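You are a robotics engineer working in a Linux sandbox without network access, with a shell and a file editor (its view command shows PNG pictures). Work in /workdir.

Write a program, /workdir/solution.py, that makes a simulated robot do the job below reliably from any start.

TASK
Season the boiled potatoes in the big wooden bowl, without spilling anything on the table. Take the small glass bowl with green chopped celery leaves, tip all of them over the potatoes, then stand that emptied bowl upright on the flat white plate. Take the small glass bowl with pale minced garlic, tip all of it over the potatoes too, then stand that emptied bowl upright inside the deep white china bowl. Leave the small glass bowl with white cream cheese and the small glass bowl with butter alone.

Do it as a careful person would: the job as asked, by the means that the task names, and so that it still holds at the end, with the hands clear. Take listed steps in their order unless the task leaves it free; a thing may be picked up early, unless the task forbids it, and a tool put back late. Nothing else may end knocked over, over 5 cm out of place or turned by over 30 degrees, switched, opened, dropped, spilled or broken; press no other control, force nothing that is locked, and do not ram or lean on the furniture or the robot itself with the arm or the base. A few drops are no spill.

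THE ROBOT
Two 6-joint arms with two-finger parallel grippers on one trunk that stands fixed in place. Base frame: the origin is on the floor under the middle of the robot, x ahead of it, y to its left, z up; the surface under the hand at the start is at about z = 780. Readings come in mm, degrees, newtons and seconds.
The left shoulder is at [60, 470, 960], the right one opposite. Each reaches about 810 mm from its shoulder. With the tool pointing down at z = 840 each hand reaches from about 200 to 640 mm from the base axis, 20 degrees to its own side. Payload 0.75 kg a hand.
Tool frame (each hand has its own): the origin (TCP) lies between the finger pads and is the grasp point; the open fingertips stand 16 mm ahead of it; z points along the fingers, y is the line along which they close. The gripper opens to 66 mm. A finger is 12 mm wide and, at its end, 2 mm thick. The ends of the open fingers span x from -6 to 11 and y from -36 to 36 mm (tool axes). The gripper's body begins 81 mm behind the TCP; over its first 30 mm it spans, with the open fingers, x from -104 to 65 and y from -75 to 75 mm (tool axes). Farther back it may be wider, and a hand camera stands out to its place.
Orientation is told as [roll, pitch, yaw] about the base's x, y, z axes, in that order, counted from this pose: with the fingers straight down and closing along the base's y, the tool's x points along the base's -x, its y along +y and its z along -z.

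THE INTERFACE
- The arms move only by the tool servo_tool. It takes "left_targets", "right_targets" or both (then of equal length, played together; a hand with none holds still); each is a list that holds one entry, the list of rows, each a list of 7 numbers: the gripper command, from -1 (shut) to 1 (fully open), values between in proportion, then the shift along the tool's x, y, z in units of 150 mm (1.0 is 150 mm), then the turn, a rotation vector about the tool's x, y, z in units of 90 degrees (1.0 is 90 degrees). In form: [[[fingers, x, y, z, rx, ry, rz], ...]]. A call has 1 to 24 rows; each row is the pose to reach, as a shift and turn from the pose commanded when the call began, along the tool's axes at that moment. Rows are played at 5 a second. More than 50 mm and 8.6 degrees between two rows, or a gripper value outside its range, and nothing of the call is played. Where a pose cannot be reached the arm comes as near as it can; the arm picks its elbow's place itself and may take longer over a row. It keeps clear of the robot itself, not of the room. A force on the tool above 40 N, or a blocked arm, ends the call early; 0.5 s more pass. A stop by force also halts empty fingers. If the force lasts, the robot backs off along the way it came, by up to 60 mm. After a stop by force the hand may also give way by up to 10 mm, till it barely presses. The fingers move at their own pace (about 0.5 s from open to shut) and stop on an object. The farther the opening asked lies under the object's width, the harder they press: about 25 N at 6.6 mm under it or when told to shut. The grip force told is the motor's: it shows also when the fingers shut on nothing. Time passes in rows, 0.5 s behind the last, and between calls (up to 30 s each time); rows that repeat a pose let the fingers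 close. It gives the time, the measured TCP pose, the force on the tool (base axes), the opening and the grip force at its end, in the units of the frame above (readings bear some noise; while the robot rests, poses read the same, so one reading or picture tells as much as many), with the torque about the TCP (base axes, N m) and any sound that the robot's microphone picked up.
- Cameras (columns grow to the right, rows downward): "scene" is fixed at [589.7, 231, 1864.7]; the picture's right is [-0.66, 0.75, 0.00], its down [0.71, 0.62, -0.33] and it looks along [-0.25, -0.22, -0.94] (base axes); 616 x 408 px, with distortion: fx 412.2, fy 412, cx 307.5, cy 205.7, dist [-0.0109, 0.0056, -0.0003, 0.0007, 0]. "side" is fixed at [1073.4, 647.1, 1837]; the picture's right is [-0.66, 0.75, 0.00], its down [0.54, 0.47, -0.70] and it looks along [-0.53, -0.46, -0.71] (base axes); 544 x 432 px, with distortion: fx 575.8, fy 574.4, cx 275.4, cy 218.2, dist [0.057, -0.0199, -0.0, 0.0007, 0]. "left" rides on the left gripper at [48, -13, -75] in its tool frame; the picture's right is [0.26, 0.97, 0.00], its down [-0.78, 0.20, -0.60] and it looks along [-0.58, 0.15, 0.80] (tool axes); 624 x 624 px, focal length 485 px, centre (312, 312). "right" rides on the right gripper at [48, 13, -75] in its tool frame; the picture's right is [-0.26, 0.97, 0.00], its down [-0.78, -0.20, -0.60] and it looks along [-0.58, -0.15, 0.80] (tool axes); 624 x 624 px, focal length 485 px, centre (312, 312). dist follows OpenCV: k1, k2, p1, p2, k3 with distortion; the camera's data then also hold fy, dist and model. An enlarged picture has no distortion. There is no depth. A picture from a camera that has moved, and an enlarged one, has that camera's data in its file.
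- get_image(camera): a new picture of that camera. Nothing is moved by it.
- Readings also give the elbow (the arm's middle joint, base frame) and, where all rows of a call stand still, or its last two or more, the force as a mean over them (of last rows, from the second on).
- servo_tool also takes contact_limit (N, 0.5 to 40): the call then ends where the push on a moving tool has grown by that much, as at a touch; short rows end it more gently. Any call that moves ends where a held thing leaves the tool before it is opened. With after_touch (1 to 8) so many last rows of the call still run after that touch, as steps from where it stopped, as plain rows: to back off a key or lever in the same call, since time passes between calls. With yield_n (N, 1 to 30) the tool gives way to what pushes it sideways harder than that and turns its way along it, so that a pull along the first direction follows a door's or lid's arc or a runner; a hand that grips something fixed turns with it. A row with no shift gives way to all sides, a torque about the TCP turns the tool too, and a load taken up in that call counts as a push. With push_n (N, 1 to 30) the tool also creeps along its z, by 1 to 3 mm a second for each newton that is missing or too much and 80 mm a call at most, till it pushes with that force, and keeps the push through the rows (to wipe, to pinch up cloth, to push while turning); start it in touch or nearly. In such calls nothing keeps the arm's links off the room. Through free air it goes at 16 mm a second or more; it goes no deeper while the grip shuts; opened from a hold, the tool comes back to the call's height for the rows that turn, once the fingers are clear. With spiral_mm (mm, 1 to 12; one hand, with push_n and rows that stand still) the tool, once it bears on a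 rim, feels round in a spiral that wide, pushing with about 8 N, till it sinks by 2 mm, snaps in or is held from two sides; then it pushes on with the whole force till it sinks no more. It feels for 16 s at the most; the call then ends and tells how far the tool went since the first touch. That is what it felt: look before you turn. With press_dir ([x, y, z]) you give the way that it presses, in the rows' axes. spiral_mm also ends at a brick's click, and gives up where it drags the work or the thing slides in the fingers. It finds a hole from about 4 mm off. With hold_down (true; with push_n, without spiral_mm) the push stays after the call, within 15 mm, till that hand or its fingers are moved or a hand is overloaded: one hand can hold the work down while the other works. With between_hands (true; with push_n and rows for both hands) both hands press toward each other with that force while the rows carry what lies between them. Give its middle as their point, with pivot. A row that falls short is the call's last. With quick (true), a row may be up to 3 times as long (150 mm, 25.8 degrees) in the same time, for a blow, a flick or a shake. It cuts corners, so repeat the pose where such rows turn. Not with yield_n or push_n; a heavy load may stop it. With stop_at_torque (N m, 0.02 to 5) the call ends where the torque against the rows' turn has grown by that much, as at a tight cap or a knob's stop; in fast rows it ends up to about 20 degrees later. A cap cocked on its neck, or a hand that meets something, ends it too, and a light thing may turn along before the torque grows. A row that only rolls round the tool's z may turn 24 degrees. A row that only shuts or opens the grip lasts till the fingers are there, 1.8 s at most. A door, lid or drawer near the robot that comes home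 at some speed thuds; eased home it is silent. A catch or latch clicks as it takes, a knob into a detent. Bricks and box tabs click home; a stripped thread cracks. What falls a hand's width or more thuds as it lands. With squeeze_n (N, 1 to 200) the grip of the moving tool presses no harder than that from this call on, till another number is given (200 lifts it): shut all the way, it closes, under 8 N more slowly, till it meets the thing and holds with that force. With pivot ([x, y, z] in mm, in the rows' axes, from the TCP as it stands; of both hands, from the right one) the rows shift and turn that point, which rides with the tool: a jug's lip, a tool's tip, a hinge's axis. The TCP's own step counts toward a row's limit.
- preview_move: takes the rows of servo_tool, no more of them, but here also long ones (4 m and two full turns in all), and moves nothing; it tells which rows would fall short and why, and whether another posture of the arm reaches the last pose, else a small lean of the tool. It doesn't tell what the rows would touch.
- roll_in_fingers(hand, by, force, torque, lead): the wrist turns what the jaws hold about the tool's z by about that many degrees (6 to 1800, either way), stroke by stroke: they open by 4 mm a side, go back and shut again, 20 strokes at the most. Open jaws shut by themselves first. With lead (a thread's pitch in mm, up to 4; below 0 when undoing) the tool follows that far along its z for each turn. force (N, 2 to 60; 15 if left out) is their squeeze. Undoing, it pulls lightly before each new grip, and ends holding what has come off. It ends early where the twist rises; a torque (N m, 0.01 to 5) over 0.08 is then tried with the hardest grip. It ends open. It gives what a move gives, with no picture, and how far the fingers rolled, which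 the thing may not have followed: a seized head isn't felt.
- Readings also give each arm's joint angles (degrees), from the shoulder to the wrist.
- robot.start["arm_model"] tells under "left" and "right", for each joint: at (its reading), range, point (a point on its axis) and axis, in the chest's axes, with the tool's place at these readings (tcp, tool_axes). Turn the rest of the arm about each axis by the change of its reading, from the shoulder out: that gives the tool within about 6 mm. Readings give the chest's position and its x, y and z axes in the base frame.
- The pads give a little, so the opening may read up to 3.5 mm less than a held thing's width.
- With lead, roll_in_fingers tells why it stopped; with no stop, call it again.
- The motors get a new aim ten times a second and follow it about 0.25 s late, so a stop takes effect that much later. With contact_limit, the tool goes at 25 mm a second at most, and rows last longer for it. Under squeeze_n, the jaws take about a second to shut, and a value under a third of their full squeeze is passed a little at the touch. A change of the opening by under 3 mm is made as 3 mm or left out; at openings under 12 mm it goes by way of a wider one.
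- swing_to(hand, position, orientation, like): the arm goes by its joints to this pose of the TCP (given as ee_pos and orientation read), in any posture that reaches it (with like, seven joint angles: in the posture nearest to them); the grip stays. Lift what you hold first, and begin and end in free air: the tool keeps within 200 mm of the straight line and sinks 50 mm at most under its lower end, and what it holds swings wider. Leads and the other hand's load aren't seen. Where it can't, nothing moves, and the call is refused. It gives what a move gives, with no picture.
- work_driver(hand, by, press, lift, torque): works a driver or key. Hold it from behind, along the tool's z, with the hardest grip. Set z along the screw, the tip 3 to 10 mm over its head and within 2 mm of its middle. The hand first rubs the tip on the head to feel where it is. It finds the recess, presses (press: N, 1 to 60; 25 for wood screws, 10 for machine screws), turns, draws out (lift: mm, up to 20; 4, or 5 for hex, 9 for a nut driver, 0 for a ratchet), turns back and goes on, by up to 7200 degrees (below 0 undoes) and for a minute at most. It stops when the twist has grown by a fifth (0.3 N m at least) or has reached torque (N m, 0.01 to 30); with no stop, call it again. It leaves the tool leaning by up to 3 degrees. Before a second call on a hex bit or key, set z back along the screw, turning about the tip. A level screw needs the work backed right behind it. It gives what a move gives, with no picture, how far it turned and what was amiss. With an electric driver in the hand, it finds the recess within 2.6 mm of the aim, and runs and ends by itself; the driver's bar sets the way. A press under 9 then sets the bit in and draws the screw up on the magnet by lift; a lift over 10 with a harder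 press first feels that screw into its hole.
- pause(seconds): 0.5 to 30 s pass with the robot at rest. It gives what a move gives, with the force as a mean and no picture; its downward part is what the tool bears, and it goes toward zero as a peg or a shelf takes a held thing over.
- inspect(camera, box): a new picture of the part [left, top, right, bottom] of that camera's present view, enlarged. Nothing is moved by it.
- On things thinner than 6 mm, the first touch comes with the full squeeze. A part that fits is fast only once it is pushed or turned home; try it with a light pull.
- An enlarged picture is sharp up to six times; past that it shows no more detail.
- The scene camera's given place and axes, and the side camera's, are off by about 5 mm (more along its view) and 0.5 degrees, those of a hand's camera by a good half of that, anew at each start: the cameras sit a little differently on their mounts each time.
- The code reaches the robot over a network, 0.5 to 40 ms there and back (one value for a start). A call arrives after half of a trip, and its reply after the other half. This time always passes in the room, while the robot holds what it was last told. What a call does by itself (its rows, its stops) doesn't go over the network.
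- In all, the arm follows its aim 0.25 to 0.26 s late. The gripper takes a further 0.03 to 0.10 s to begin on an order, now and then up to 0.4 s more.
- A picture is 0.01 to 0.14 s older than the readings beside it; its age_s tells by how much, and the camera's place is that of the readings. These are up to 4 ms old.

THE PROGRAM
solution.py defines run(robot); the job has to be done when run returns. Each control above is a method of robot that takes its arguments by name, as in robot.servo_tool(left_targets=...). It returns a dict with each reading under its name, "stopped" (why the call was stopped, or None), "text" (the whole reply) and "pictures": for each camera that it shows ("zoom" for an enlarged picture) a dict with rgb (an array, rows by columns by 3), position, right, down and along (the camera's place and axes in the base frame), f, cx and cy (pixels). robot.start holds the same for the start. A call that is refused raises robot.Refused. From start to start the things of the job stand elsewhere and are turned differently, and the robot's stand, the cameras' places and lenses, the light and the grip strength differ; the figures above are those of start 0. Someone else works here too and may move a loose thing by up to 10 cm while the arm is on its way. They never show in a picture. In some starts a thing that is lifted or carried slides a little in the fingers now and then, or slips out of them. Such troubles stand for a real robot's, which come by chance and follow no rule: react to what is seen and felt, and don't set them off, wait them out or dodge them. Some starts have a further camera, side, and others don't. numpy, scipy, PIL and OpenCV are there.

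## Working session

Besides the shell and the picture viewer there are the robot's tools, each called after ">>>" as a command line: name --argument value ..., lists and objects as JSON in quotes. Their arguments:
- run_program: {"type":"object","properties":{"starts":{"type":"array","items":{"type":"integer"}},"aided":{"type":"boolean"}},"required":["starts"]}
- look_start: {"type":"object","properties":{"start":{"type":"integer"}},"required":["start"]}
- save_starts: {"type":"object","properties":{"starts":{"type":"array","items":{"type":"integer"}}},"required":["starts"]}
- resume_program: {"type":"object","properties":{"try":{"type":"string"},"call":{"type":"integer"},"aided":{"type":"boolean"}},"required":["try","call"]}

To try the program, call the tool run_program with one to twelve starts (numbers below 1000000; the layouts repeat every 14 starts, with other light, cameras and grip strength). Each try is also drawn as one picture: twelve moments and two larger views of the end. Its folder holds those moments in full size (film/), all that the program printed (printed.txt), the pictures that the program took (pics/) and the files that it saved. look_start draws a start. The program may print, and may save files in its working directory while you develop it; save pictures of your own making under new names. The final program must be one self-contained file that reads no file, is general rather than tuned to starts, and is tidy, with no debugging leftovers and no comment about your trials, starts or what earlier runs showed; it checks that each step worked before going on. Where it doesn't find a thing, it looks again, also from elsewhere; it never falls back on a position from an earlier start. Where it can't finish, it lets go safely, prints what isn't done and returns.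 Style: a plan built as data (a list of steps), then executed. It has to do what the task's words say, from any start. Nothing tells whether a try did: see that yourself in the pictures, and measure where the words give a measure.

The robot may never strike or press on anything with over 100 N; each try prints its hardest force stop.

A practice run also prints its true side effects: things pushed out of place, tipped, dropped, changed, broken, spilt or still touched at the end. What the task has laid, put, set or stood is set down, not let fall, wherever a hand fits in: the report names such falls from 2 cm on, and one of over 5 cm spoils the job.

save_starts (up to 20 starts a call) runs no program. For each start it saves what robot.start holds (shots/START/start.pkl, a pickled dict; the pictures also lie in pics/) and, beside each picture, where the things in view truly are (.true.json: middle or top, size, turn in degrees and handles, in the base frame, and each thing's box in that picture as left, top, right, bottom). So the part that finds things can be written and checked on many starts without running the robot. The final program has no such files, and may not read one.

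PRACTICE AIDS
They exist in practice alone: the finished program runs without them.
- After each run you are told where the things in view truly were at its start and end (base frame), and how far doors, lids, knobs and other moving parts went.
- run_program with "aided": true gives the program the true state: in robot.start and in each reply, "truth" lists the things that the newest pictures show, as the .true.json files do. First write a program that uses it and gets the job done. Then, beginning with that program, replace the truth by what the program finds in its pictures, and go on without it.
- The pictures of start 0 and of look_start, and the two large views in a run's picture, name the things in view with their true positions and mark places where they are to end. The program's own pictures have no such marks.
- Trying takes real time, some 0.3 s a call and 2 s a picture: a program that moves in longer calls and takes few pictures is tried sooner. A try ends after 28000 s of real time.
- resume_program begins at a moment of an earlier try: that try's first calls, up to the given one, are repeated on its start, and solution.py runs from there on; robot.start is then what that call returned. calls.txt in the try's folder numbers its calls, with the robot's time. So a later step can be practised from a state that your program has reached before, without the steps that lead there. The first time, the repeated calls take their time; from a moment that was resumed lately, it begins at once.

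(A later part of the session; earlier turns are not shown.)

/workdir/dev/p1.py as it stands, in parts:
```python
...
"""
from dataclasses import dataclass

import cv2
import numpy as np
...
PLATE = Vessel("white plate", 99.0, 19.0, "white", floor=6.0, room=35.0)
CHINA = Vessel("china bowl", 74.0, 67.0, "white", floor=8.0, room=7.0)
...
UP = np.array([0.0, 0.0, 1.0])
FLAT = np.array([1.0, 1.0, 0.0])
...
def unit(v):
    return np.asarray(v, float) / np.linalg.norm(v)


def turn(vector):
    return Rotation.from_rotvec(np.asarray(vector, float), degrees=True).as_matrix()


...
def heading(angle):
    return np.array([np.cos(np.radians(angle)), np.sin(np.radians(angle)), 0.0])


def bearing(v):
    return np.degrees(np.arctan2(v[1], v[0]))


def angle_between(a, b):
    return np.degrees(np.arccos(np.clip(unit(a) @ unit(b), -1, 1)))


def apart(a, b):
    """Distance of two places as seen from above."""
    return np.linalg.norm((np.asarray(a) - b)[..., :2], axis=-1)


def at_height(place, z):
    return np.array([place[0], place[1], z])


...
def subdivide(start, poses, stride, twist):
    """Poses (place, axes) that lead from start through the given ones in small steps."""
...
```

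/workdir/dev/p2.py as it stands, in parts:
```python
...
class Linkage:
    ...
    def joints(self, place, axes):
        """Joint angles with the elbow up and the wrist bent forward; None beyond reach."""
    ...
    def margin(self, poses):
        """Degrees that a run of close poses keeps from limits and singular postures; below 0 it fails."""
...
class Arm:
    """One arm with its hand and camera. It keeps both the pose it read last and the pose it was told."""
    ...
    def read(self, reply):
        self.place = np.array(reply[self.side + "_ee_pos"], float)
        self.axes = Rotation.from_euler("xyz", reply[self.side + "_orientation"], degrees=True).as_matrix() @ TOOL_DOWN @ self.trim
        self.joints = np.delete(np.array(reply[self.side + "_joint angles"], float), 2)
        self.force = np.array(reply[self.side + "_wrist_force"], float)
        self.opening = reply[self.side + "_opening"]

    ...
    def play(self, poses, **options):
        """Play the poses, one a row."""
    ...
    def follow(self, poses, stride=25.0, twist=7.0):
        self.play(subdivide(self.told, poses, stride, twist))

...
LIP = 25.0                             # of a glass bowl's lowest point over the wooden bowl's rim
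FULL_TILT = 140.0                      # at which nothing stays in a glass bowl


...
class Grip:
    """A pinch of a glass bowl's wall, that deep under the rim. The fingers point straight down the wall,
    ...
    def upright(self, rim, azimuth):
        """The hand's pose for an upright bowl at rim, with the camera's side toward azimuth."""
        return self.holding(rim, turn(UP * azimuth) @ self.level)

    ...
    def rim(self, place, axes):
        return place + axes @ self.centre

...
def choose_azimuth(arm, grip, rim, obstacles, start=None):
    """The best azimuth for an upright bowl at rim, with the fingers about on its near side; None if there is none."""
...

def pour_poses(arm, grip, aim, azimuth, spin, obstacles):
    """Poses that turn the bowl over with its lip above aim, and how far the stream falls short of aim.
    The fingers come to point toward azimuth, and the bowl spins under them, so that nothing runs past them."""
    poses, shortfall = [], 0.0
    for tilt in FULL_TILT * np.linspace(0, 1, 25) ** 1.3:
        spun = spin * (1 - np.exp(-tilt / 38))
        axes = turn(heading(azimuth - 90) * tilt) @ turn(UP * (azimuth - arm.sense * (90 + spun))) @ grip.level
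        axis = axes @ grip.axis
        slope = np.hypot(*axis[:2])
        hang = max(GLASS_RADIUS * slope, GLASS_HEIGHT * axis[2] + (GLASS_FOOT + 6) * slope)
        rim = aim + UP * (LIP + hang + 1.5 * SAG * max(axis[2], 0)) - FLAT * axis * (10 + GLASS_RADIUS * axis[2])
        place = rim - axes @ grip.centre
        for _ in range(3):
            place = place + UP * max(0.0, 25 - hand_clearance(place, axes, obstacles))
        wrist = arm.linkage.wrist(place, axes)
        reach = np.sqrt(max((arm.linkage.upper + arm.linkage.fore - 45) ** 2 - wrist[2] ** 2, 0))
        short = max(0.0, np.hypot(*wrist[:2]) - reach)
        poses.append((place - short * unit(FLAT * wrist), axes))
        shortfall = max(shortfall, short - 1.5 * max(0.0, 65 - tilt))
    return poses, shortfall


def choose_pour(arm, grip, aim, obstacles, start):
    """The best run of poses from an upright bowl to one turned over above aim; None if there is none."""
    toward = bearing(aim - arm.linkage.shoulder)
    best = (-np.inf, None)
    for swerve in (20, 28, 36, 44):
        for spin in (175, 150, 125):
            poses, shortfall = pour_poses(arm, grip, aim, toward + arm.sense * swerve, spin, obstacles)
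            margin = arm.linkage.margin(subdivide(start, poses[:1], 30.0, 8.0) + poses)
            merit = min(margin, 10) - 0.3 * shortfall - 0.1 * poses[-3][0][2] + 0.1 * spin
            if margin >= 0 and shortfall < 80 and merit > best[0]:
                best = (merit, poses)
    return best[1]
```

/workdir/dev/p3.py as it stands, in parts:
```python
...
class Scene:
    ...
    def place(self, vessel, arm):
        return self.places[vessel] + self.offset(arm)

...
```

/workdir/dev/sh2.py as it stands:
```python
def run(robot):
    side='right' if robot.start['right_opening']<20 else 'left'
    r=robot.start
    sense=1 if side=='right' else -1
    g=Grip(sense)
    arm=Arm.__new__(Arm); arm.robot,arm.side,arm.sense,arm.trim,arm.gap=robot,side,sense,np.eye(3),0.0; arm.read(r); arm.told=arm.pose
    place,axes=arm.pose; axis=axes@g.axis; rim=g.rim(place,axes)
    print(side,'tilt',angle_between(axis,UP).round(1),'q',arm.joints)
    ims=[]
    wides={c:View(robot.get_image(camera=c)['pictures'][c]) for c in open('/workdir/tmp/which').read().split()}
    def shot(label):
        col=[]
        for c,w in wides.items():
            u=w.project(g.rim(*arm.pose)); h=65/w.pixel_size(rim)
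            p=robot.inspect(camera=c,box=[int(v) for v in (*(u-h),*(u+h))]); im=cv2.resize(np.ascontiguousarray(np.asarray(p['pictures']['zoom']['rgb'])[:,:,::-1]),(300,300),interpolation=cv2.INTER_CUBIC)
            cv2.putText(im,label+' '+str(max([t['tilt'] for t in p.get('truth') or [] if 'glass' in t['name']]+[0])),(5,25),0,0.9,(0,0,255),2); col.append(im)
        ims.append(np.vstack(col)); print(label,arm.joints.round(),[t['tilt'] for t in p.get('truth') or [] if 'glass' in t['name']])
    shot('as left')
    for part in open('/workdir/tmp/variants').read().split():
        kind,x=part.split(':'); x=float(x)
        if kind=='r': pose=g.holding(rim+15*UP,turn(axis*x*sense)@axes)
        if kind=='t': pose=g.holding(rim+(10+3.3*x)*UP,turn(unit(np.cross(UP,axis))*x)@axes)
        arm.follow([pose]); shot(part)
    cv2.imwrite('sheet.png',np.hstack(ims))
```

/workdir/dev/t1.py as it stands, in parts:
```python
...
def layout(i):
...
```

>>> resume_program --try "062_start53" --call 75 --aided true

```text
start 53: the program ran to its end; ended at 126 s after 10 calls; force stops 0; side effects: garlic bowl tipped; garlic bowl is still touched; picture: runs/071_start53/film.png
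truly, at the start (base frame, mm): small glass bowl middle [600.0, -180.0, 801.0], turned -90.0 degrees; wooden bowl middle [580.0, 50.0, 822.0], turned -90.0 degrees; side plate middle [445.0, -190.0, 790.0], turned -90.0 degrees; small glass bowl middle [590.0, 359.0, 801.0], turned -176.0 degrees; serving dish middle [428.0, 317.0, 814.0], turned -56.0 degrees; serving spoon middle [484.0, 46.0, 845.0], turned -134.0 degrees; potato piece middle [507.0, 61.0, 798.0], turned -89.0 degrees; potato piece middle [521.0, 75.0, 795.0], turned -89.0 degrees; potato piece middle [531.0, 48.0, 815.0], turned -97.0 degrees; potato piece middle [570.0, 95.0, 814.0], turned -86.0 degrees; potato piece middle [523.0, 31.0, 798.0], turned -93.0 degrees; potato piece middle [552.0, 74.0, 797.0], turned -91.0 degrees; potato piece middle [563.0, 50.0, 811.0], turned -85.0 degrees; dish cloth middle [651.0, -651.0, 769.0], its own corners [[484.0, -523.0, 769.0], [521.0, -807.0, 769.0], [809.0, -775.0, 769.0], [771.0, -490.0, 770.0]], 100% lying open; potato piece middle [584.0, 72.0, 809.0], turned -97.0 degrees; potato piece middle [559.0, 10.0, 814.0], turned -89.0 degrees
truly, at the end (base frame, mm): small glass bowl middle [448.0, -194.0, 807.0], turned -79.0 degrees; wooden bowl middle [580.0, 50.0, 822.0], turned -90.0 degrees; side plate middle [445.0, -190.0, 790.0], turned -90.0 degrees; small glass bowl middle [582.0, 68.0, 1066.0], turned 80.0 degrees; serving dish middle [429.0, 417.0, 814.0], turned -57.0 degrees; serving spoon middle [484.0, 46.0, 845.0], turned -134.0 degrees; potato piece middle [570.0, 95.0, 814.0], turned -86.0 degrees; potato piece middle [619.0, 98.0, 816.0], turned -81.0 degrees; potato piece middle [624.0, 59.0, 819.0], turned -89.0 degrees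; potato piece middle [596.0, 52.0, 813.0], turned -90.0 degrees; potato piece middle [531.0, 48.0, 814.0], turned -97.0 degrees; potato piece middle [584.0, 72.0, 808.0], turned -97.0 degrees; potato piece middle [601.0, 119.0, 803.0], turned -93.0 degrees; potato piece middle [608.0, 28.0, 815.0], turned -89.0 degrees; potato piece middle [632.0, 120.0, 805.0], turned -91.0 degrees; potato piece middle [559.0, 9.0, 813.0], turned -89.0 degrees
truly, parts that move: kitchen scale tare button slides from 0 (shut) to 2 (open) mm: -0 at the start, -0 to -0 on the way, -0 at the end
left tilt 139.1 q [ 26.2  53.   75.9 141.3  83.7 -62.7]
as left [ 26.  53.  76. 141.  84. -63.] [0, 142]
t:4 [ 27.  53.  76. 144.  86. -63.] [0, 145]
t:8 [ 27.  53.  74. 147.  88. -62.] [0, 150]
t:12 [ 28.  53.  73. 150.  90. -62.] [0, 154]
t:16 [ 29.  54.  70. 152.  92. -62.] [0, 158]
```

>>> resume_program --try "062_start59" --call 74 --aided true

```text
start 59: the program ran to its end; ended at 131 s after 10 calls; force stops 0; side effects: garlic bowl tipped; garlic bowl is still touched; picture: runs/072_start59/film.png
truly, at the start (base frame, mm): small glass bowl middle [550.0, -230.0, 801.0], turned -90.0 degrees; wooden bowl middle [530.0, 0.0, 822.0], turned -90.0 degrees; side plate middle [395.0, -240.0, 790.0], turned -90.0 degrees; small glass bowl middle [545.0, 264.0, 801.0], turned 3.0 degrees; serving dish middle [366.0, 296.0, 814.0], turned -111.0 degrees; serving spoon middle [434.0, -4.0, 845.0], turned -134.0 degrees; potato piece middle [487.0, -59.0, 800.0], turned -90.0 degrees; potato piece middle [457.0, 11.0, 798.0], turned -89.0 degrees; potato piece middle [481.0, -2.0, 815.0], turned -97.0 degrees; potato piece middle [473.0, -19.0, 798.0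], turned -93.0 degrees; potato piece middle [504.0, -75.0, 801.0], turned -92.0 degrees; potato piece middle [509.0, -40.0, 814.0], turned -89.0 degrees; potato piece middle [471.0, 25.0, 795.0], turned -89.0 degrees; potato piece middle [520.0, 45.0, 814.0], turned -86.0 degrees; potato piece middle [494.0, -38.0, 794.0], turned -98.0 degrees; potato piece middle [531.0, -61.0, 814.0], turned -83.0 degrees
truly, at the end (base frame, mm): small glass bowl middle [394.0, -246.0, 807.0], turned -69.0 degrees; wooden bowl middle [530.0, 0.0, 822.0], turned -90.0 degrees; side plate middle [395.0, -240.0, 790.0], turned -90.0 degrees; small glass bowl middle [509.0, -8.0, 1057.0], turned -135.0 degrees; serving dish middle [366.0, 296.0, 814.0], turned -111.0 degrees; serving spoon middle [434.0, -4.0, 845.0], turned -134.0 degrees; potato piece middle [520.0, 45.0, 814.0], turned -86.0 degrees; potato piece middle [481.0, -3.0, 814.0], turned -98.0 degrees; potato piece middle [569.0, 48.0, 816.0], turned -81.0 degrees; potato piece middle [546.0, 2.0, 813.0], turned -90.0 degrees; potato piece middle [574.0, 9.0, 819.0], turned -89.0 degrees; potato piece middle [534.0, 22.0, 809.0], turned -97.0 degrees; potato piece middle [509.0, -40.0, 813.0], turned -89.0 degrees; potato piece middle [558.0, -22.0, 815.0], turned -89.0 degrees; potato piece middle [540.0, -38.0, 814.0], turned -91.0 degrees; potato piece middle [551.0, 69.0, 803.0], turned -93.0 degrees
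truly, parts that move: kitchen scale tare button slides from 0 (shut) to 2 (open) mm: -0 at the start, -0 to -0 on the way, -0 at the end; salt spout flap turns from 0 (shut) to 55 (open) degrees: -0 at the start, -0 to -0 on the way, -0 at the end
left tilt 138.5 q [ 32.8  49.8  81.6 144.5  82.8 -64. ]
as left [ 33.  50.  82. 144.  83. -64.] [0, 137]
t:4 [ 33.  50.  81. 146.  84. -64.] [0, 140]
t:8 [ 34.  50.  79. 149.  87. -64.] [0, 145]
t:12 [ 34.  51.  77. 152.  89. -63.] [0, 149]
t:16 [ 35.  51.  76. 154.  91. -63.] [0, 152]
```

>>> resume_program --try "034_start44" --call 74 --aided true

```text
start 44: the program ran to its end; ended at 125 s after 10 calls; force stops 0; side effects: garlic bowl tipped; garlic bowl is still touched; picture: runs/073_start44/film.png
truly, at the start (base frame, mm): small glass bowl middle [550.0, -230.0, 801.0], turned -90.0 degrees; wooden bowl middle [530.0, 0.0, 822.0], turned -90.0 degrees; side plate middle [372.0, -261.0, 790.0], turned -89.0 degrees; small glass bowl middle [543.0, 277.0, 801.0], turned -84.0 degrees; serving dish middle [358.0, 255.0, 814.0], turned 161.0 degrees; serving spoon middle [434.0, -4.0, 845.0], turned -134.0 degrees; potato piece middle [457.0, 11.0, 798.0], turned -89.0 degrees; potato piece middle [471.0, 25.0, 795.0], turned -89.0 degrees; potato piece middle [481.0, -2.0, 815.0], turned -97.0 degrees; potato piece middle [520.0, 45.0, 814.0], turned -86.0 degrees; potato piece middle [482.0, 5.0, 796.0], turned -92.0 degrees; potato piece middle [502.0, 24.0, 797.0], turned -91.0 degrees; potato piece middle [473.0, -19.0, 798.0], turned -93.0 degrees; potato piece middle [513.0, 0.0, 811.0], turned -85.0 degrees; potato piece middle [528.0, 42.0, 796.0], turned -89.0 degrees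; potato piece middle [551.0, 69.0, 803.0], turned -92.0 degrees
truly, at the end (base frame, mm): small glass bowl middle [375.0, -266.0, 807.0], turned -62.0 degrees; wooden bowl middle [530.0, 0.0, 822.0], turned -90.0 degrees; side plate middle [372.0, -261.0, 790.0], turned -90.0 degrees; small glass bowl middle [530.0, 8.0, 1069.0], turned -14.0 degrees; serving dish middle [358.0, 255.0, 814.0], turned 161.0 degrees; serving spoon middle [434.0, -4.0, 845.0], turned -134.0 degrees; potato piece middle [520.0, 45.0, 814.0], turned -86.0 degrees; potato piece middle [569.0, 48.0, 816.0], turned -81.0 degrees; potato piece middle [574.0, 9.0, 819.0], turned -89.0 degrees; potato piece middle [481.0, -3.0, 814.0], turned -98.0 degrees; potato piece middle [558.0, -22.0, 815.0], turned -89.0 degrees; potato piece middle [551.0, 69.0, 803.0], turned -93.0 degrees; potato piece middle [509.0, -40.0, 813.0], turned -89.0 degrees; potato piece middle [540.0, -38.0, 814.0], turned -91.0 degrees; potato piece middle [582.0, 70.0, 805.0], turned -91.0 degrees; potato piece middle [564.0, 28.0, 797.0], turned -89.0 degrees
truly, parts that move: kitchen scale tare button slides from 0 (shut) to 2 (open) mm: -0 at the start, -0 to -0 on the way, -0 at the end
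left tilt 140.8 q [ 32.2  52.9  77.2 142.8  85.6 -63.6]
as left [ 32.  53.  77. 143.  86. -64.] [0, 143]
t:4 [ 33.  53.  77. 145.  87. -63.] [0, 146]
t:8 [ 33.  53.  75. 148.  89. -63.] [0, 150]
t:12 [ 34.  54.  73. 150.  91. -63.] [0, 155]
t:16 [ 35.  54.  72. 154.  93. -63.] [0, 158]
```

>>> resume_program --try "034_start46" --call 74 --aided true

```text
start 46: the program ran to its end; ended at 129 s after 10 calls; force stops 0; side effects: garlic bowl tipped; garlic bowl is still touched; picture: runs/074_start46/film.png
truly, at the start (base frame, mm): small glass bowl middle [500.0, -230.0, 801.0], turned -90.0 degrees; wooden bowl middle [480.0, 0.0, 822.0], turned -90.0 degrees; side plate middle [345.0, -240.0, 790.0], turned -90.0 degrees; small glass bowl middle [477.0, 334.0, 801.0], turned -55.0 degrees; serving dish middle [307.0, 306.0, 814.0], turned 73.0 degrees; serving spoon middle [384.0, -4.0, 845.0], turned -134.0 degrees; potato piece middle [431.0, -3.0, 815.0], turned -97.0 degrees; potato piece middle [470.0, 45.0, 814.0], turned -86.0 degrees; potato piece middle [437.0, -60.0, 800.0], turned -90.0 degrees; potato piece middle [407.0, 11.0, 798.0], turned -89.0 degrees; potato piece middle [422.0, -20.0, 798.0], turned -93.0 degrees; potato piece middle [459.0, -40.0, 814.0], turned -89.0 degrees; potato piece middle [421.0, 25.0, 795.0], turned -89.0 degrees; potato piece middle [454.0, -75.0, 801.0], turned -92.0 degrees; potato piece middle [444.0, -38.0, 794.0], turned -98.0 degrees; potato piece middle [452.0, 24.0, 797.0], turned -91.0 degrees
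truly, at the end (base frame, mm): small glass bowl middle [345.0, -245.0, 807.0], turned -62.0 degrees; wooden bowl middle [480.0, 0.0, 822.0], turned -90.0 degrees; side plate middle [345.0, -240.0, 790.0], turned -90.0 degrees; small glass bowl middle [464.0, 0.0, 1063.0], turned -63.0 degrees; serving dish middle [307.0, 306.0, 814.0], turned 73.0 degrees; serving spoon middle [384.0, -4.0, 845.0], turned -134.0 degrees; potato piece middle [470.0, 45.0, 814.0], turned -86.0 degrees; potato piece middle [519.0, 47.0, 816.0], turned -81.0 degrees; potato piece middle [431.0, -3.0, 814.0], turned -98.0 degrees; potato piece middle [463.0, 0.0, 811.0], turned -85.0 degrees; potato piece middle [496.0, 2.0, 813.0], turned -90.0 degrees; potato piece middle [524.0, 9.0, 819.0], turned -89.0 degrees; potato piece middle [459.0, -41.0, 813.0], turned -89.0 degrees; potato piece middle [508.0, -22.0, 815.0], turned -89.0 degrees; potato piece middle [490.0, -38.0, 814.0], turned -91.0 degrees; potato piece middle [501.0, 69.0, 803.0], turned -93.0 degrees
truly, parts that move: kitchen scale tare button slides from 0 (shut) to 2 (open) mm: -0 at the start, -0 to -0 on the way, -0 at the end; salt spout flap turns from 0 (shut) to 55 (open) degrees: -0 at the start, -0 to -0 on the way, -0 at the end
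left tilt 137.3 q [ 34.7  44.1  92.9 143.2  86.8 -67. ]
as left [ 35.  44.  93. 143.  87. -67.] [0, 137]
t:4 [ 35.  44.  93. 145.  89. -67.] [0, 140]
t:8 [ 36.  44.  92. 148.  91. -66.] [0, 144]
t:12 [ 36.  44.  90. 150.  94. -66.] [0, 148]
t:16 [ 37.  45.  88. 153.  96. -66.] [0, 153]
```

```bash
cd /workdir && python3 -c "
import cv2,numpy as np,glob
cv2.imwrite('tmp/a.png',np.vstack([cv2.imread(f) for f in sorted(glob.glob('runs/07[0-4]_*/sheet.png'))]))"
```

```text
(no output)
```

View /workdir/tmp/a.png

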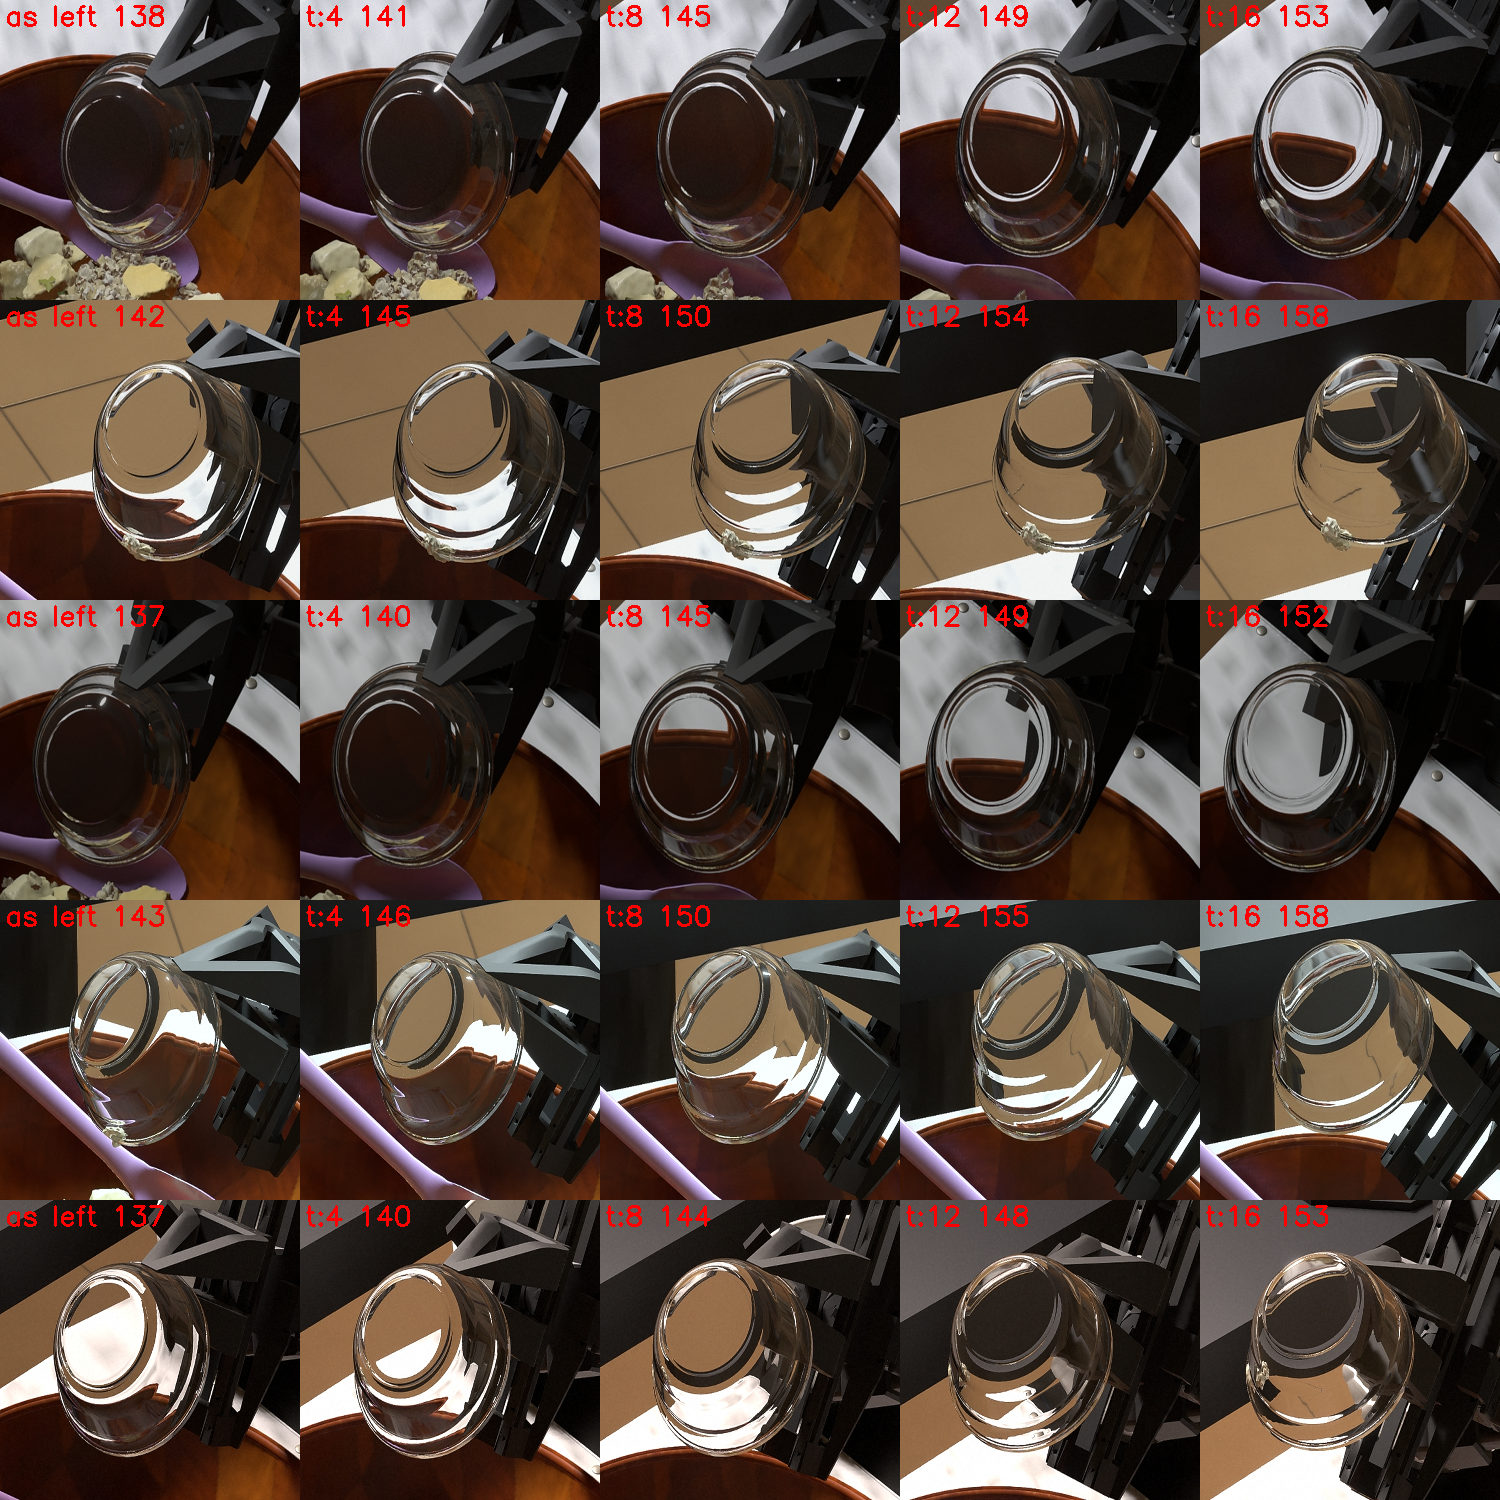

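```bash
cd /workdir && python3 - <<'E'
s=open('dev/sh2.py').read()
s=s.replace("        arm.follow([pose]); shot(part)","""        if kind in 'hH':
            p,a=arm.told; d=unit(FLAT*axis)
            arm.play([(p+k*x*d,a) for k in ((1,-1,1,-1,1,-1,0,0) if kind=='h' else (.5,.5,-.5,-.5,.5,.5,-.5,-.5,0,0))],quick=True); shot(part); continue
        arm.follow([pose]); shot(part)""").replace("rim+15*UP,turn(axis","rim+(15+0.7*abs(x))*UP,turn(axis")
open('dev/sh2.py','w').write(s)
E
echo "t:4 h:15 h:25 H:50 h:45 H:80" > tmp/variants; cat dev/p1.py dev/p2.py dev/sh2.py > solution.py
```

```text
(no output)
```

>>> resume_program --try "062_start53" --call 75

```text
start 53: the program ran to its end; ended at 136 s after 14 calls; force stops 0; side effects: garlic bowl tipped; garlic bowl is still touched; picture: runs/075_start53/film.png
truly, at the start (base frame, mm): small glass bowl middle [600.0, -180.0, 801.0], turned -90.0 degrees; wooden bowl middle [580.0, 50.0, 822.0], turned -90.0 degrees; side plate middle [445.0, -190.0, 790.0], turned -90.0 degrees; small glass bowl middle [590.0, 359.0, 801.0], turned -176.0 degrees; serving dish middle [428.0, 317.0, 814.0], turned -56.0 degrees; serving spoon middle [484.0, 46.0, 845.0], turned -134.0 degrees; potato piece middle [507.0, 61.0, 798.0], turned -89.0 degrees; potato piece middle [521.0, 75.0, 795.0], turned -89.0 degrees; potato piece middle [531.0, 48.0, 815.0], turned -97.0 degrees; potato piece middle [570.0, 95.0, 814.0], turned -86.0 degrees; potato piece middle [523.0, 31.0, 798.0], turned -93.0 degrees; potato piece middle [552.0, 74.0, 797.0], turned -91.0 degrees; potato piece middle [563.0, 50.0, 811.0], turned -85.0 degrees; dish cloth middle [651.0, -651.0, 769.0], its own corners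 [[484.0, -523.0, 769.0], [521.0, -807.0, 769.0], [809.0, -775.0, 769.0], [771.0, -490.0, 770.0]], 100% lying open; potato piece middle [584.0, 72.0, 809.0], turned -97.0 degrees; potato piece middle [559.0, 10.0, 814.0], turned -89.0 degrees
truly, at the end (base frame, mm): small glass bowl middle [448.0, -194.0, 807.0], turned -79.0 degrees; wooden bowl middle [580.0, 50.0, 822.0], turned -90.0 degrees; side plate middle [445.0, -190.0, 790.0], turned -90.0 degrees; small glass bowl middle [590.0, 59.0, 997.0], turned 75.0 degrees; serving dish middle [429.0, 417.0, 814.0], turned -57.0 degrees; serving spoon middle [484.0, 46.0, 845.0], turned -134.0 degrees; potato piece middle [619.0, 98.0, 816.0], turned -81.0 degrees; potato piece middle [570.0, 95.0, 814.0], turned -86.0 degrees; potato piece middle [624.0, 59.0, 819.0], turned -89.0 degrees; potato piece middle [531.0, 48.0, 814.0], turned -98.0 degrees; potato piece middle [608.0, 28.0, 815.0], turned -89.0 degrees; potato piece middle [590.0, 12.0, 814.0], turned -91.0 degrees; potato piece middle [632.0, 120.0, 805.0], turned -91.0 degrees; potato piece middle [559.0, 9.0, 813.0], turned -89.0 degrees; potato piece middle [629.0, 97.0, 796.0], turned -91.0 degrees; potato piece middle [647.0, 64.0, 802.0], turned -89.0 degrees
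left tilt 139.1 q [ 26.2  53.   75.9 141.3  83.7 -62.7]
as left [ 26.  53.  76. 141.  84. -63.] []
t:4 [ 27.  53.  76. 144.  86. -63.] []
h:15 [ 27.  53.  75. 144.  86. -62.] []
h:25 [ 27.  53.  75. 144.  86. -62.] []
H:50 [ 27.  54.  75. 144.  86. -62.] []
h:45 [ 27.  55.  74. 144.  86. -62.] []
H:80 [ 27.  56.  73. 144.  85. -62.] []
```

```bash
cd /workdir && echo "r:20 r:40 r:55 r:70 r:85 r:100" > tmp/variants
```

```text
(no output)
```

>>> resume_program --try "062_start53" --call 75 --aided true

```text
start 53: the program ran to its end; ended at 130 s after 14 calls; force stops 0; side effects: garlic bowl tipped; garlic bowl is still touched; picture: runs/076_start53/film.png
truly, at the start (base frame, mm): small glass bowl middle [600.0, -180.0, 801.0], turned -90.0 degrees; wooden bowl middle [580.0, 50.0, 822.0], turned -90.0 degrees; side plate middle [445.0, -190.0, 790.0], turned -90.0 degrees; small glass bowl middle [590.0, 359.0, 801.0], turned -176.0 degrees; serving dish middle [428.0, 317.0, 814.0], turned -56.0 degrees; serving spoon middle [484.0, 46.0, 845.0], turned -134.0 degrees; potato piece middle [507.0, 61.0, 798.0], turned -89.0 degrees; potato piece middle [521.0, 75.0, 795.0], turned -89.0 degrees; potato piece middle [531.0, 48.0, 815.0], turned -97.0 degrees; potato piece middle [570.0, 95.0, 814.0], turned -86.0 degrees; potato piece middle [523.0, 31.0, 798.0], turned -93.0 degrees; potato piece middle [552.0, 74.0, 797.0], turned -91.0 degrees; potato piece middle [563.0, 50.0, 811.0], turned -85.0 degrees; dish cloth middle [651.0, -651.0, 769.0], its own corners [[484.0, -523.0, 769.0], [521.0, -807.0, 769.0], [809.0, -775.0, 769.0], [771.0, -490.0, 770.0]], 100% lying open; potato piece middle [584.0, 72.0, 809.0],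 turned -97.0 degrees; potato piece middle [559.0, 10.0, 814.0], turned -89.0 degrees
truly, at the end (base frame, mm): small glass bowl middle [448.0, -194.0, 807.0], turned -79.0 degrees; wooden bowl middle [580.0, 50.0, 822.0], turned -90.0 degrees; side plate middle [445.0, -190.0, 790.0], turned -90.0 degrees; small glass bowl middle [587.0, 65.0, 1080.0], turned -176.0 degrees; serving dish middle [429.0, 417.0, 814.0], turned -57.0 degrees; serving spoon middle [484.0, 46.0, 845.0], turned -134.0 degrees; potato piece middle [531.0, 48.0, 814.0], turned -98.0 degrees; potato piece middle [559.0, 9.0, 813.0], turned -89.0 degrees; potato piece middle [570.0, 95.0, 814.0], turned -86.0 degrees; potato piece middle [590.0, 12.0, 814.0], turned -91.0 degrees; potato piece middle [624.0, 59.0, 819.0], turned -89.0 degrees; potato piece middle [608.0, 28.0, 815.0], turned -89.0 degrees; potato piece middle [619.0, 98.0, 816.0], turned -81.0 degrees; potato piece middle [581.0, -11.0, 814.0], turned -86.0 degrees; potato piece middle [607.0, -8.0, 816.0], turned -72.0 degrees; potato piece middle [507.0, 61.0, 798.0], turned -88.0 degrees
left tilt 139.1 q [ 26.2  53.   75.9 141.3  83.7 -62.7]
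as left [ 26.  53.  76. 141.  84. -63.] [0, 142]
r:20 [ 29.  50.  82. 149.  83. -85.] [0, 141]
r:40 [  33.   49.   85.  158.   83. -108.] [0, 140]
r:55 [  35.   49.   85.  164.   84. -125.] [0, 139]
r:70 [  37.   49.   82.  168.   86. -141.] [0, 141]
r:85 [  39.   52.   77.  172.   87. -156.] [0, 141]
r:100 [  40.   56.   70.  173.   88. -170.] [0, 140]
```

```bash
cd /workdir && python3 -c "
import cv2,numpy as np,glob
cv2.imwrite('tmp/a.png',np.vstack([cv2.imread(f) for f in sorted(glob.glob('runs/07[5-6]_*/sheet.png'))]))"
```

```text
(no output)
```

View /workdir/tmp/a.png

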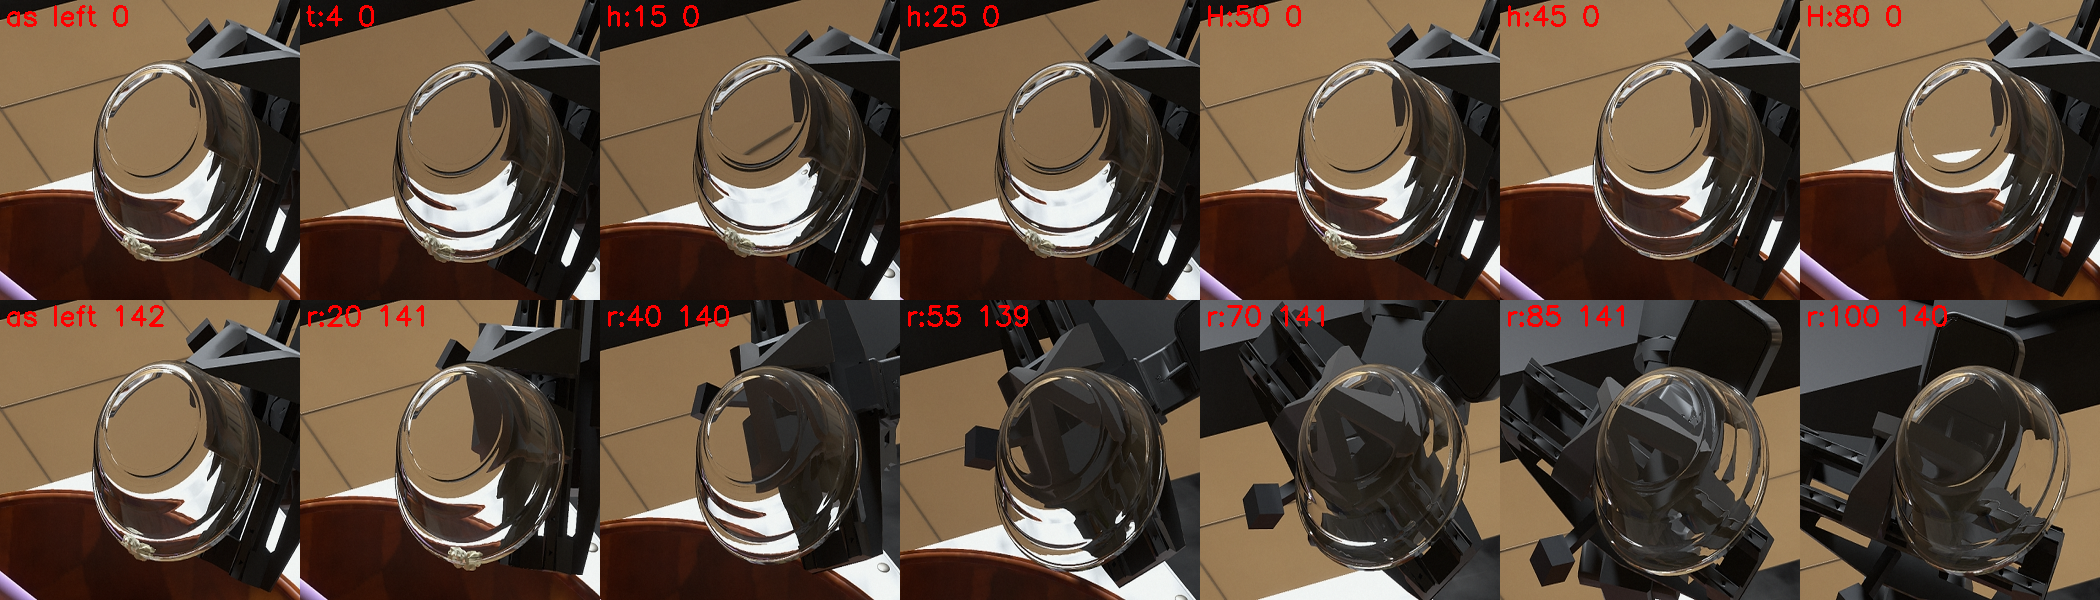

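```bash
cd /workdir
python3 - <<'E'
s=open('dev/p2.py').read()
old=s[s.index('def pour_poses('):s.index('        axes = turn(heading(azimuth - 90) * tilt)')]
new='''def pour_poses(arm, grip, aim, azimuth, spin, obstacles):
    """Poses that turn the bowl over with its lip above aim, and how far the stream falls short of aim.
    The fingers come to point toward azimuth, and the bowl spins under them, so that nothing runs past them.
    At last the upturned bowl spins on, so that what has caught on its lip rolls off."""
    course = [(tilt, spin * (1 - np.exp(-tilt / 38))) for tilt in FULL_TILT * np.linspace(0, 1, 25) ** 1.3]
    course += [(FULL_TILT, course[-1][1] + roll) for roll in np.linspace(0, LAST_ROLL, 9)[1:]]
    poses, shortfall = [], 0.0
    for tilt, spun in course:
'''
s=s.replace(old,new).replace("FULL_TILT = 140.0                      # at which nothing stays in a glass bowl\n","FULL_TILT, LAST_ROLL = 140.0, 55.0     # after which nothing stays in a glass bowl\n").replace("poses[-3][0][2]","poses[22][0][2]")
open('dev/p2.py','w').write(s)
E
cat > dev/t8.py <<'E'
src=open('/workdir/dev/t1.py').read().split("if __name__")[0]
exec(src)
for LR in (55,-55):
  LAST_ROLL=LR; print('ROLL',LR)
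  for i in (0,1,5,6,7,8):
    rb,w,G,pl,ch,OB=layout(i); o=[]; ob=list(OB.values())
    for side,g in(('right',G[0]),('left',G[-1])):
        a=Arm(rb,side); gr=Grip(a.sense); rim=at_height(g,821)
        az=choose_azimuth(a,gr,rim,ob); st=gr.upright(rim,az)
        P=choose_pour(a,gr,w,ob,st)
        if P is None: o.append('nopour'); continue
        q=np.array([a.linkage.joints(*p) for p in P]); r=np.array([gr.rim(*p) for p in P]); tl=np.array([angle_between(p[1]@gr.axis,UP) for p in P])
        o.append('%s q%s %s m%.0f z%s off%.0f,%.0f'%(side[0],q[24].round().astype(int),q[-1].round().astype(int),a.linkage.margin(P),r[24::2,2].round().astype(int),apart(r[14],w),apart(r[-1],w)))
    print(i,' | '.join(o))
E
python3 dev/t8.py
```

```text
ROLL 55
0 r q[  38   48   83  155   86 -111] [ 30  57  67 134  86 -47] m7 z[1024 1001  989  986  982] off24,15 | l q[ 36  49  85 153  85 -93] [ 29  57  63 134  84 -25] m7 z[ 990  987  983  993 1008] off24,15
1 r q[ 37  45  94 151  88 -75] [ 32  55  71 136  91 -10] m8 z[ 984  983  986  990 1009] off24,15 | l q[ 37  45  94 151  88 -75] [ 32  51  71 136  89  -8] m8 z[ 984  985 1004 1020 1037] off24,15
5 r q[  44   49   82  155   85 -111] [ 36  58  65 134  86 -47] m6 z[1024 1001  989  986  982] off24,15 | l q[ 30  43  99 142  94 -70] [ 26  50  75 131  96  -4] m14 z[ 984  990 1004 1020 1036] off24,15
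6 r q[  44   52   74  163   78 -118] [ 35  60  62 141  78 -52] m4 z[1024 1001  989  986  982] off24,15 | l q[ 31  45  94 151  88 -75] [ 25  51  71 136  89  -8] m8 z[ 984  983  999 1019 1037] off24,15
7 r q[  38   52   74  163   78 -118] [ 30  60  61 141  78 -52] m4 z[1024 1001  989  986  982] off24,15 | l q[  38   52   74  163   78 -118] [ 30  60  62 141  78 -52] m4 z[1024 1001  989  986  982] off24,15
8 r q[  41   59   60  163   71 -116] [ 33  62  56 141  75 -51] m2 z[1024 1001  989  986  982] off15,33 | l q[ 30  50  83 153  84 -92] [ 23  58  61 134  84 -25] m6 z[ 990  987  983  989 1008] off24,15
ROLL -55
0 r q[ 30  55  70 136  86 -55] [  39   47   83  158   86 -118] m9 z[ 984  987  990 1011 1035] off24,15 | l q[ 30  55  70 136  86 -55] [  39   47   83  158   86 -118] m9 z[ 984  987  990 1011 1035] off24,15
1 r q[ 33  50  82 136  91 -59] [  42   43   94  157   91 -119] m12 z[ 984  987  990 1011 1035] off24,15 | l q[ 33  50  82 136  91 -59] [  42   43   93  157   91 -119] m12 z[ 984  987  990 1011 1035] off24,15
5 r q[ 37  56  69 136  85 -55] [  45   48   82  158   85 -117] m8 z[ 984  987  990 1011 1035] off22,15 | l q[ 28  45  92 135  96 -62] [  38   38  103  157   96 -121] m12 z[ 984  987  990 1011 1035] off24,15
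6 r q[ 37  58  66 146  80 -81] [  45   56   66  165   81 -141] m4 z[ 990 1006 1029 1047 1057] off20,15 | l q[ 26  50  82 136  91 -59] [  35   43   93  157   91 -119] m12 z[ 984  987  990 1011 1035] off24,15
7 r q[ 32  58  66 146  80 -81] [  40   56   66  165   81 -141] m4 z[ 990 1006 1029 1047 1058] off20,15 | l q[ 32  58  66 146  80 -81] [  40   56   66  165   81 -141] m4 z[ 990 1006 1029 1047 1057] off20,15
8 r q[ 35  63  56 145  75 -78] [  43   61   56  165   76 -140] m1 z[ 990 1006 1029 1047 1057] off30,25 | l q[ 24  56  69 136  86 -55] [  33   48   82  158   85 -117] m8 z[ 984  987  990 1011 1035] off22,15
```

```bash
cd /workdir && python3 - <<'E'
s=open('dev/p2.py').read()
s=s.replace("def pour_poses(arm, grip, aim, azimuth, spin, obstacles):","def pour_poses(arm, grip, aim, azimuth, spin, roll, obstacles):")
s=s.replace("At last the upturned bowl spins on, so that what has caught on its lip rolls off.","At last the upturned bowl rolls about its axis, so that what has caught on its lip comes off.")
s=s.replace("course += [(FULL_TILT, course[-1][1] + roll) for roll in np.linspace(0, LAST_ROLL, 9)[1:]]","course += [(FULL_TILT, course[-1][1] + rolled) for rolled in np.linspace(0, roll, 9)[1:]]")
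s=s.replace("FULL_TILT, LAST_ROLL = 140.0, 55.0     # after which nothing stays in a glass bowl\n","FULL_TILT = 140.0                      # at which everything slides down a glass bowl's wall\n")
old=s[s.index("    for swerve in (20, 28, 36, 44):"):]
new='''    for swerve, spin, roll in product((20, 28, 36, 44), (175, 150, 125), (55, -55, 25)):
        poses, shortfall = pour_poses(arm, grip, aim, toward + arm.sense * swerve, spin, roll, obstacles)
        margin = arm.linkage.margin(subdivide(start, poses[:1], 30.0, 8.0) + poses)
        height = np.mean([place[2] for place, _ in poses])
        merit = min(margin, 10) - 0.3 * shortfall - 0.2 * height + 0.1 * spin + 0.5 * abs(roll)
        if margin >= 0 and shortfall < 80 and merit > best[0]:
            best = (merit, poses)
    return best[1]

'''
s=s.replace(old,new)
open('dev/p2.py','w').write(s)
s=open('dev/p1.py').read()
s=s.replace("from dataclasses import dataclass\n","from dataclasses import dataclass\nfrom itertools import product\n")
open('dev/p1.py','w').write(s)
E
tail -5 dev/p2.py | cat -A | tail -3
cat > dev/t8.py <<'E'
src=open('/workdir/dev/t1.py').read().split("if __name__")[0]
exec(src)
pp=pour_poses; info={}
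def pour_poses(*a):
    r=pp(*a); info[id(r[0])]=(round(a[0].sense*(a[3]-bearing(a[2]-a[0].linkage.shoulder))),a[4],a[5],round(r[1]),r[0]); return r
for i,d in [(i,(0,0)) for i in (0,1,5,6,7,8)]+[(8,(100,0)),(8,(70,70)),(8,(0,100)),(1,(-100,0)),(1,(-70,-70)),(1,(0,-100))]:
    rb,w,G,pl,ch,OB=layout(i); o=[]; 
    w=w+[*d,0]; ob=[(v[0]+d[0],v[1]+d[1],*v[2:]) if k not in(PLATE,CHINA) else v for k,v in OB.items()]
    for side,g in(('right',G[0]),('left',G[-1])):
        a=Arm(rb,side); gr=Grip(a.sense); rim=at_height(g,821)
        az=choose_azimuth(a,gr,rim,list(OB.values())); st=gr.upright(rim,az); t=time.time()
        P=choose_pour(a,gr,w,ob,st); t=time.time()-t
        if P is None: o.append('nopour'); continue
        q=np.array([a.linkage.joints(*p) for p in P]); r=np.array([gr.rim(*p) for p in P]); tl=np.array([angle_between(p[1]@gr.axis,UP) for p in P])
        o.append('%s %s q%s m%.0f z%s off%.0f,%.0f'%(side[0],info[id(P)][:4],q[-1].round().astype(int),a.linkage.margin(P),r[[20,24,28,32],2].round().astype(int),apart(r[14],w),apart(r[-1],w)))
    print(i,d,' | '.join(o),'%.1fs'%t)
E
python3 dev/t8.py
```

```text
            best = (merit, poses)$
    return best[1]$
$
0 (0, 0) r (44, 175, -55, 6) q[  39   47   83  158   86 -118] m9 z[ 938  984  990 1035] off24,15 | l (44, 175, -55, 7) q[  39   47   83  158   86 -118] m9 z[ 938  984  990 1035] off24,15 0.8s
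1 (0, 0) r (44, 175, -55, 0) q[  42   43   94  157   91 -119] m12 z[ 938  984  990 1035] off24,15 | l (44, 175, -55, 0) q[  42   43   93  157   91 -119] m12 z[ 938  984  990 1035] off24,15 0.7s
5 (0, 0) r (44, 175, -55, 10) q[  45   48   82  158   85 -117] m8 z[ 938  984  990 1035] off22,15 | l (44, 175, -55, 0) q[  38   38  103  157   96 -121] m12 z[ 938  984  990 1035] off24,15 0.7s
6 (0, 0) r (36, 125, 55, 0) q[ 35  60  62 141  78 -52] m4 z[ 958 1024  989  982] off24,15 | l (44, 175, -55, 0) q[  35   43   93  157   91 -119] m12 z[ 938  984  990 1035] off24,15 0.7s
7 (0, 0) r (36, 125, 55, 0) q[ 30  60  61 141  78 -52] m4 z[ 962 1024  989  982] off24,15 | l (36, 125, 55, 0) q[ 30  60  62 141  78 -52] m4 z[ 958 1024  989  982] off24,15 0.8s
8 (0, 0) r (36, 125, 55, 30) q[ 33  62  56 141  75 -51] m2 z[ 960 1024  989  982] off15,33 | l (44, 175, -55, 10) q[  33   48   82  158   85 -117] m8 z[ 938  984  990 1035] off22,15 0.8s
8 (100, 0) nopour | l (36, 125, 55, 44) q[ 23  62  56 141  75 -51] m1 z[ 958 1024  989  982] off16,46 0.8s
8 (70, 70) nopour | l (36, 125, 55, 0) q[ 18  57  68 141  81 -54] m5 z[ 958 1024  989  982] off24,15 0.7s
8 (0, 100) nopour | l (44, 175, -55, 0) q[  25   40   99  157   94 -120] m12 z[ 938  984  990 1035] off24,15 0.7s
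1 (-100, 0) r (36, 175, 55, 0) q[ 36  49  82 130 102  -9] m14 z[ 938  984  986 1009] off24,15 | l (44, 175, -55, 0) q[  48   35  110  156   99 -122] m13 z[ 938 1000  990 1035] off24,15 0.7s
1 (-70, -70) r (36, 175, 55, 0) q[ 28  44  93 128 106 -13] m13 z[ 938  984  986 1009] off24,15 | l (44, 175, -55, 0) q[  51   44   90  158   89 -119] m11 z[ 938 1009  990 1035] off24,15 0.7s
1 (0, -100) r (36, 175, 55, 0) q[ 22  48  85 129 103 -10] m14 z[ 938  984  986 1009] off24,15 | l (36, 125, 55, 3) q[ 41  61  58 141  77 -51] m3 z[ 958 1024  989  982] off24,15 1.2s
```

```bash
cd /workdir && cat > dev/t10.py <<'E'
src=open('/workdir/dev/t1.py').read().split("if __name__")[0]
exec(src)
for i,d in [(8,(100,0)),(8,(70,70)),(8,(0,100)),(8,(50,0))]:
    rb,w,G,pl,ch,OB=layout(i); o=[]; 
    w=w+[*d,0]; ob=[(v[0]+d[0],v[1]+d[1],*v[2:]) if k not in(PLATE,CHINA) else v for k,v in OB.items()]
    a=Arm(rb,'right'); gr=Grip(a.sense); rim=at_height(G[0],821)
    az=choose_azimuth(a,gr,rim,list(OB.values())); st=gr.upright(rim,az); toward=bearing(w-a.linkage.shoulder); R=[]
    for sw,sp,ro in product((12,20,28,36,44),(175,150,125,100),(55,-55,25,0)):
        P,sh=pour_poses(a,gr,w,toward+sw,sp,ro,ob); m=a.linkage.margin(subdivide(st,P[:1],30,8)+P)
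        if m>=0: R.append((round(sh),sw,sp,ro,round(m)))
    print(i,d,w,sorted(R)[:6])
E
python3 dev/t10.py
```

```text
8 (100, 0) [680.  50. 864.] [(104, 36, 125, 0, 2), (104, 36, 125, 25, 1), (104, 36, 125, 55, 1), (113, 44, 100, 0, 2), (113, 44, 100, 25, 2), (113, 44, 100, 55, 1)]
8 (70, 70) [650. 120. 864.] [(129, 36, 125, 0, 2), (129, 36, 125, 25, 1), (129, 36, 125, 55, 1), (138, 44, 100, 0, 2), (138, 44, 100, 25, 2), (138, 44, 100, 55, 1)]
8 (0, 100) [580. 150. 864.] [(104, 36, 125, 0, 2), (104, 36, 125, 25, 1), (104, 36, 125, 55, 1), (113, 44, 100, 0, 2), (113, 44, 100, 25, 2), (113, 44, 100, 55, 1)]
8 (50, 0) [630.  50. 864.] [(66, 36, 125, 0, 2), (66, 36, 125, 25, 1), (66, 36, 125, 55, 1), (76, 44, 100, 0, 2), (76, 44, 100, 25, 2), (76, 44, 100, 55, 1)]
```

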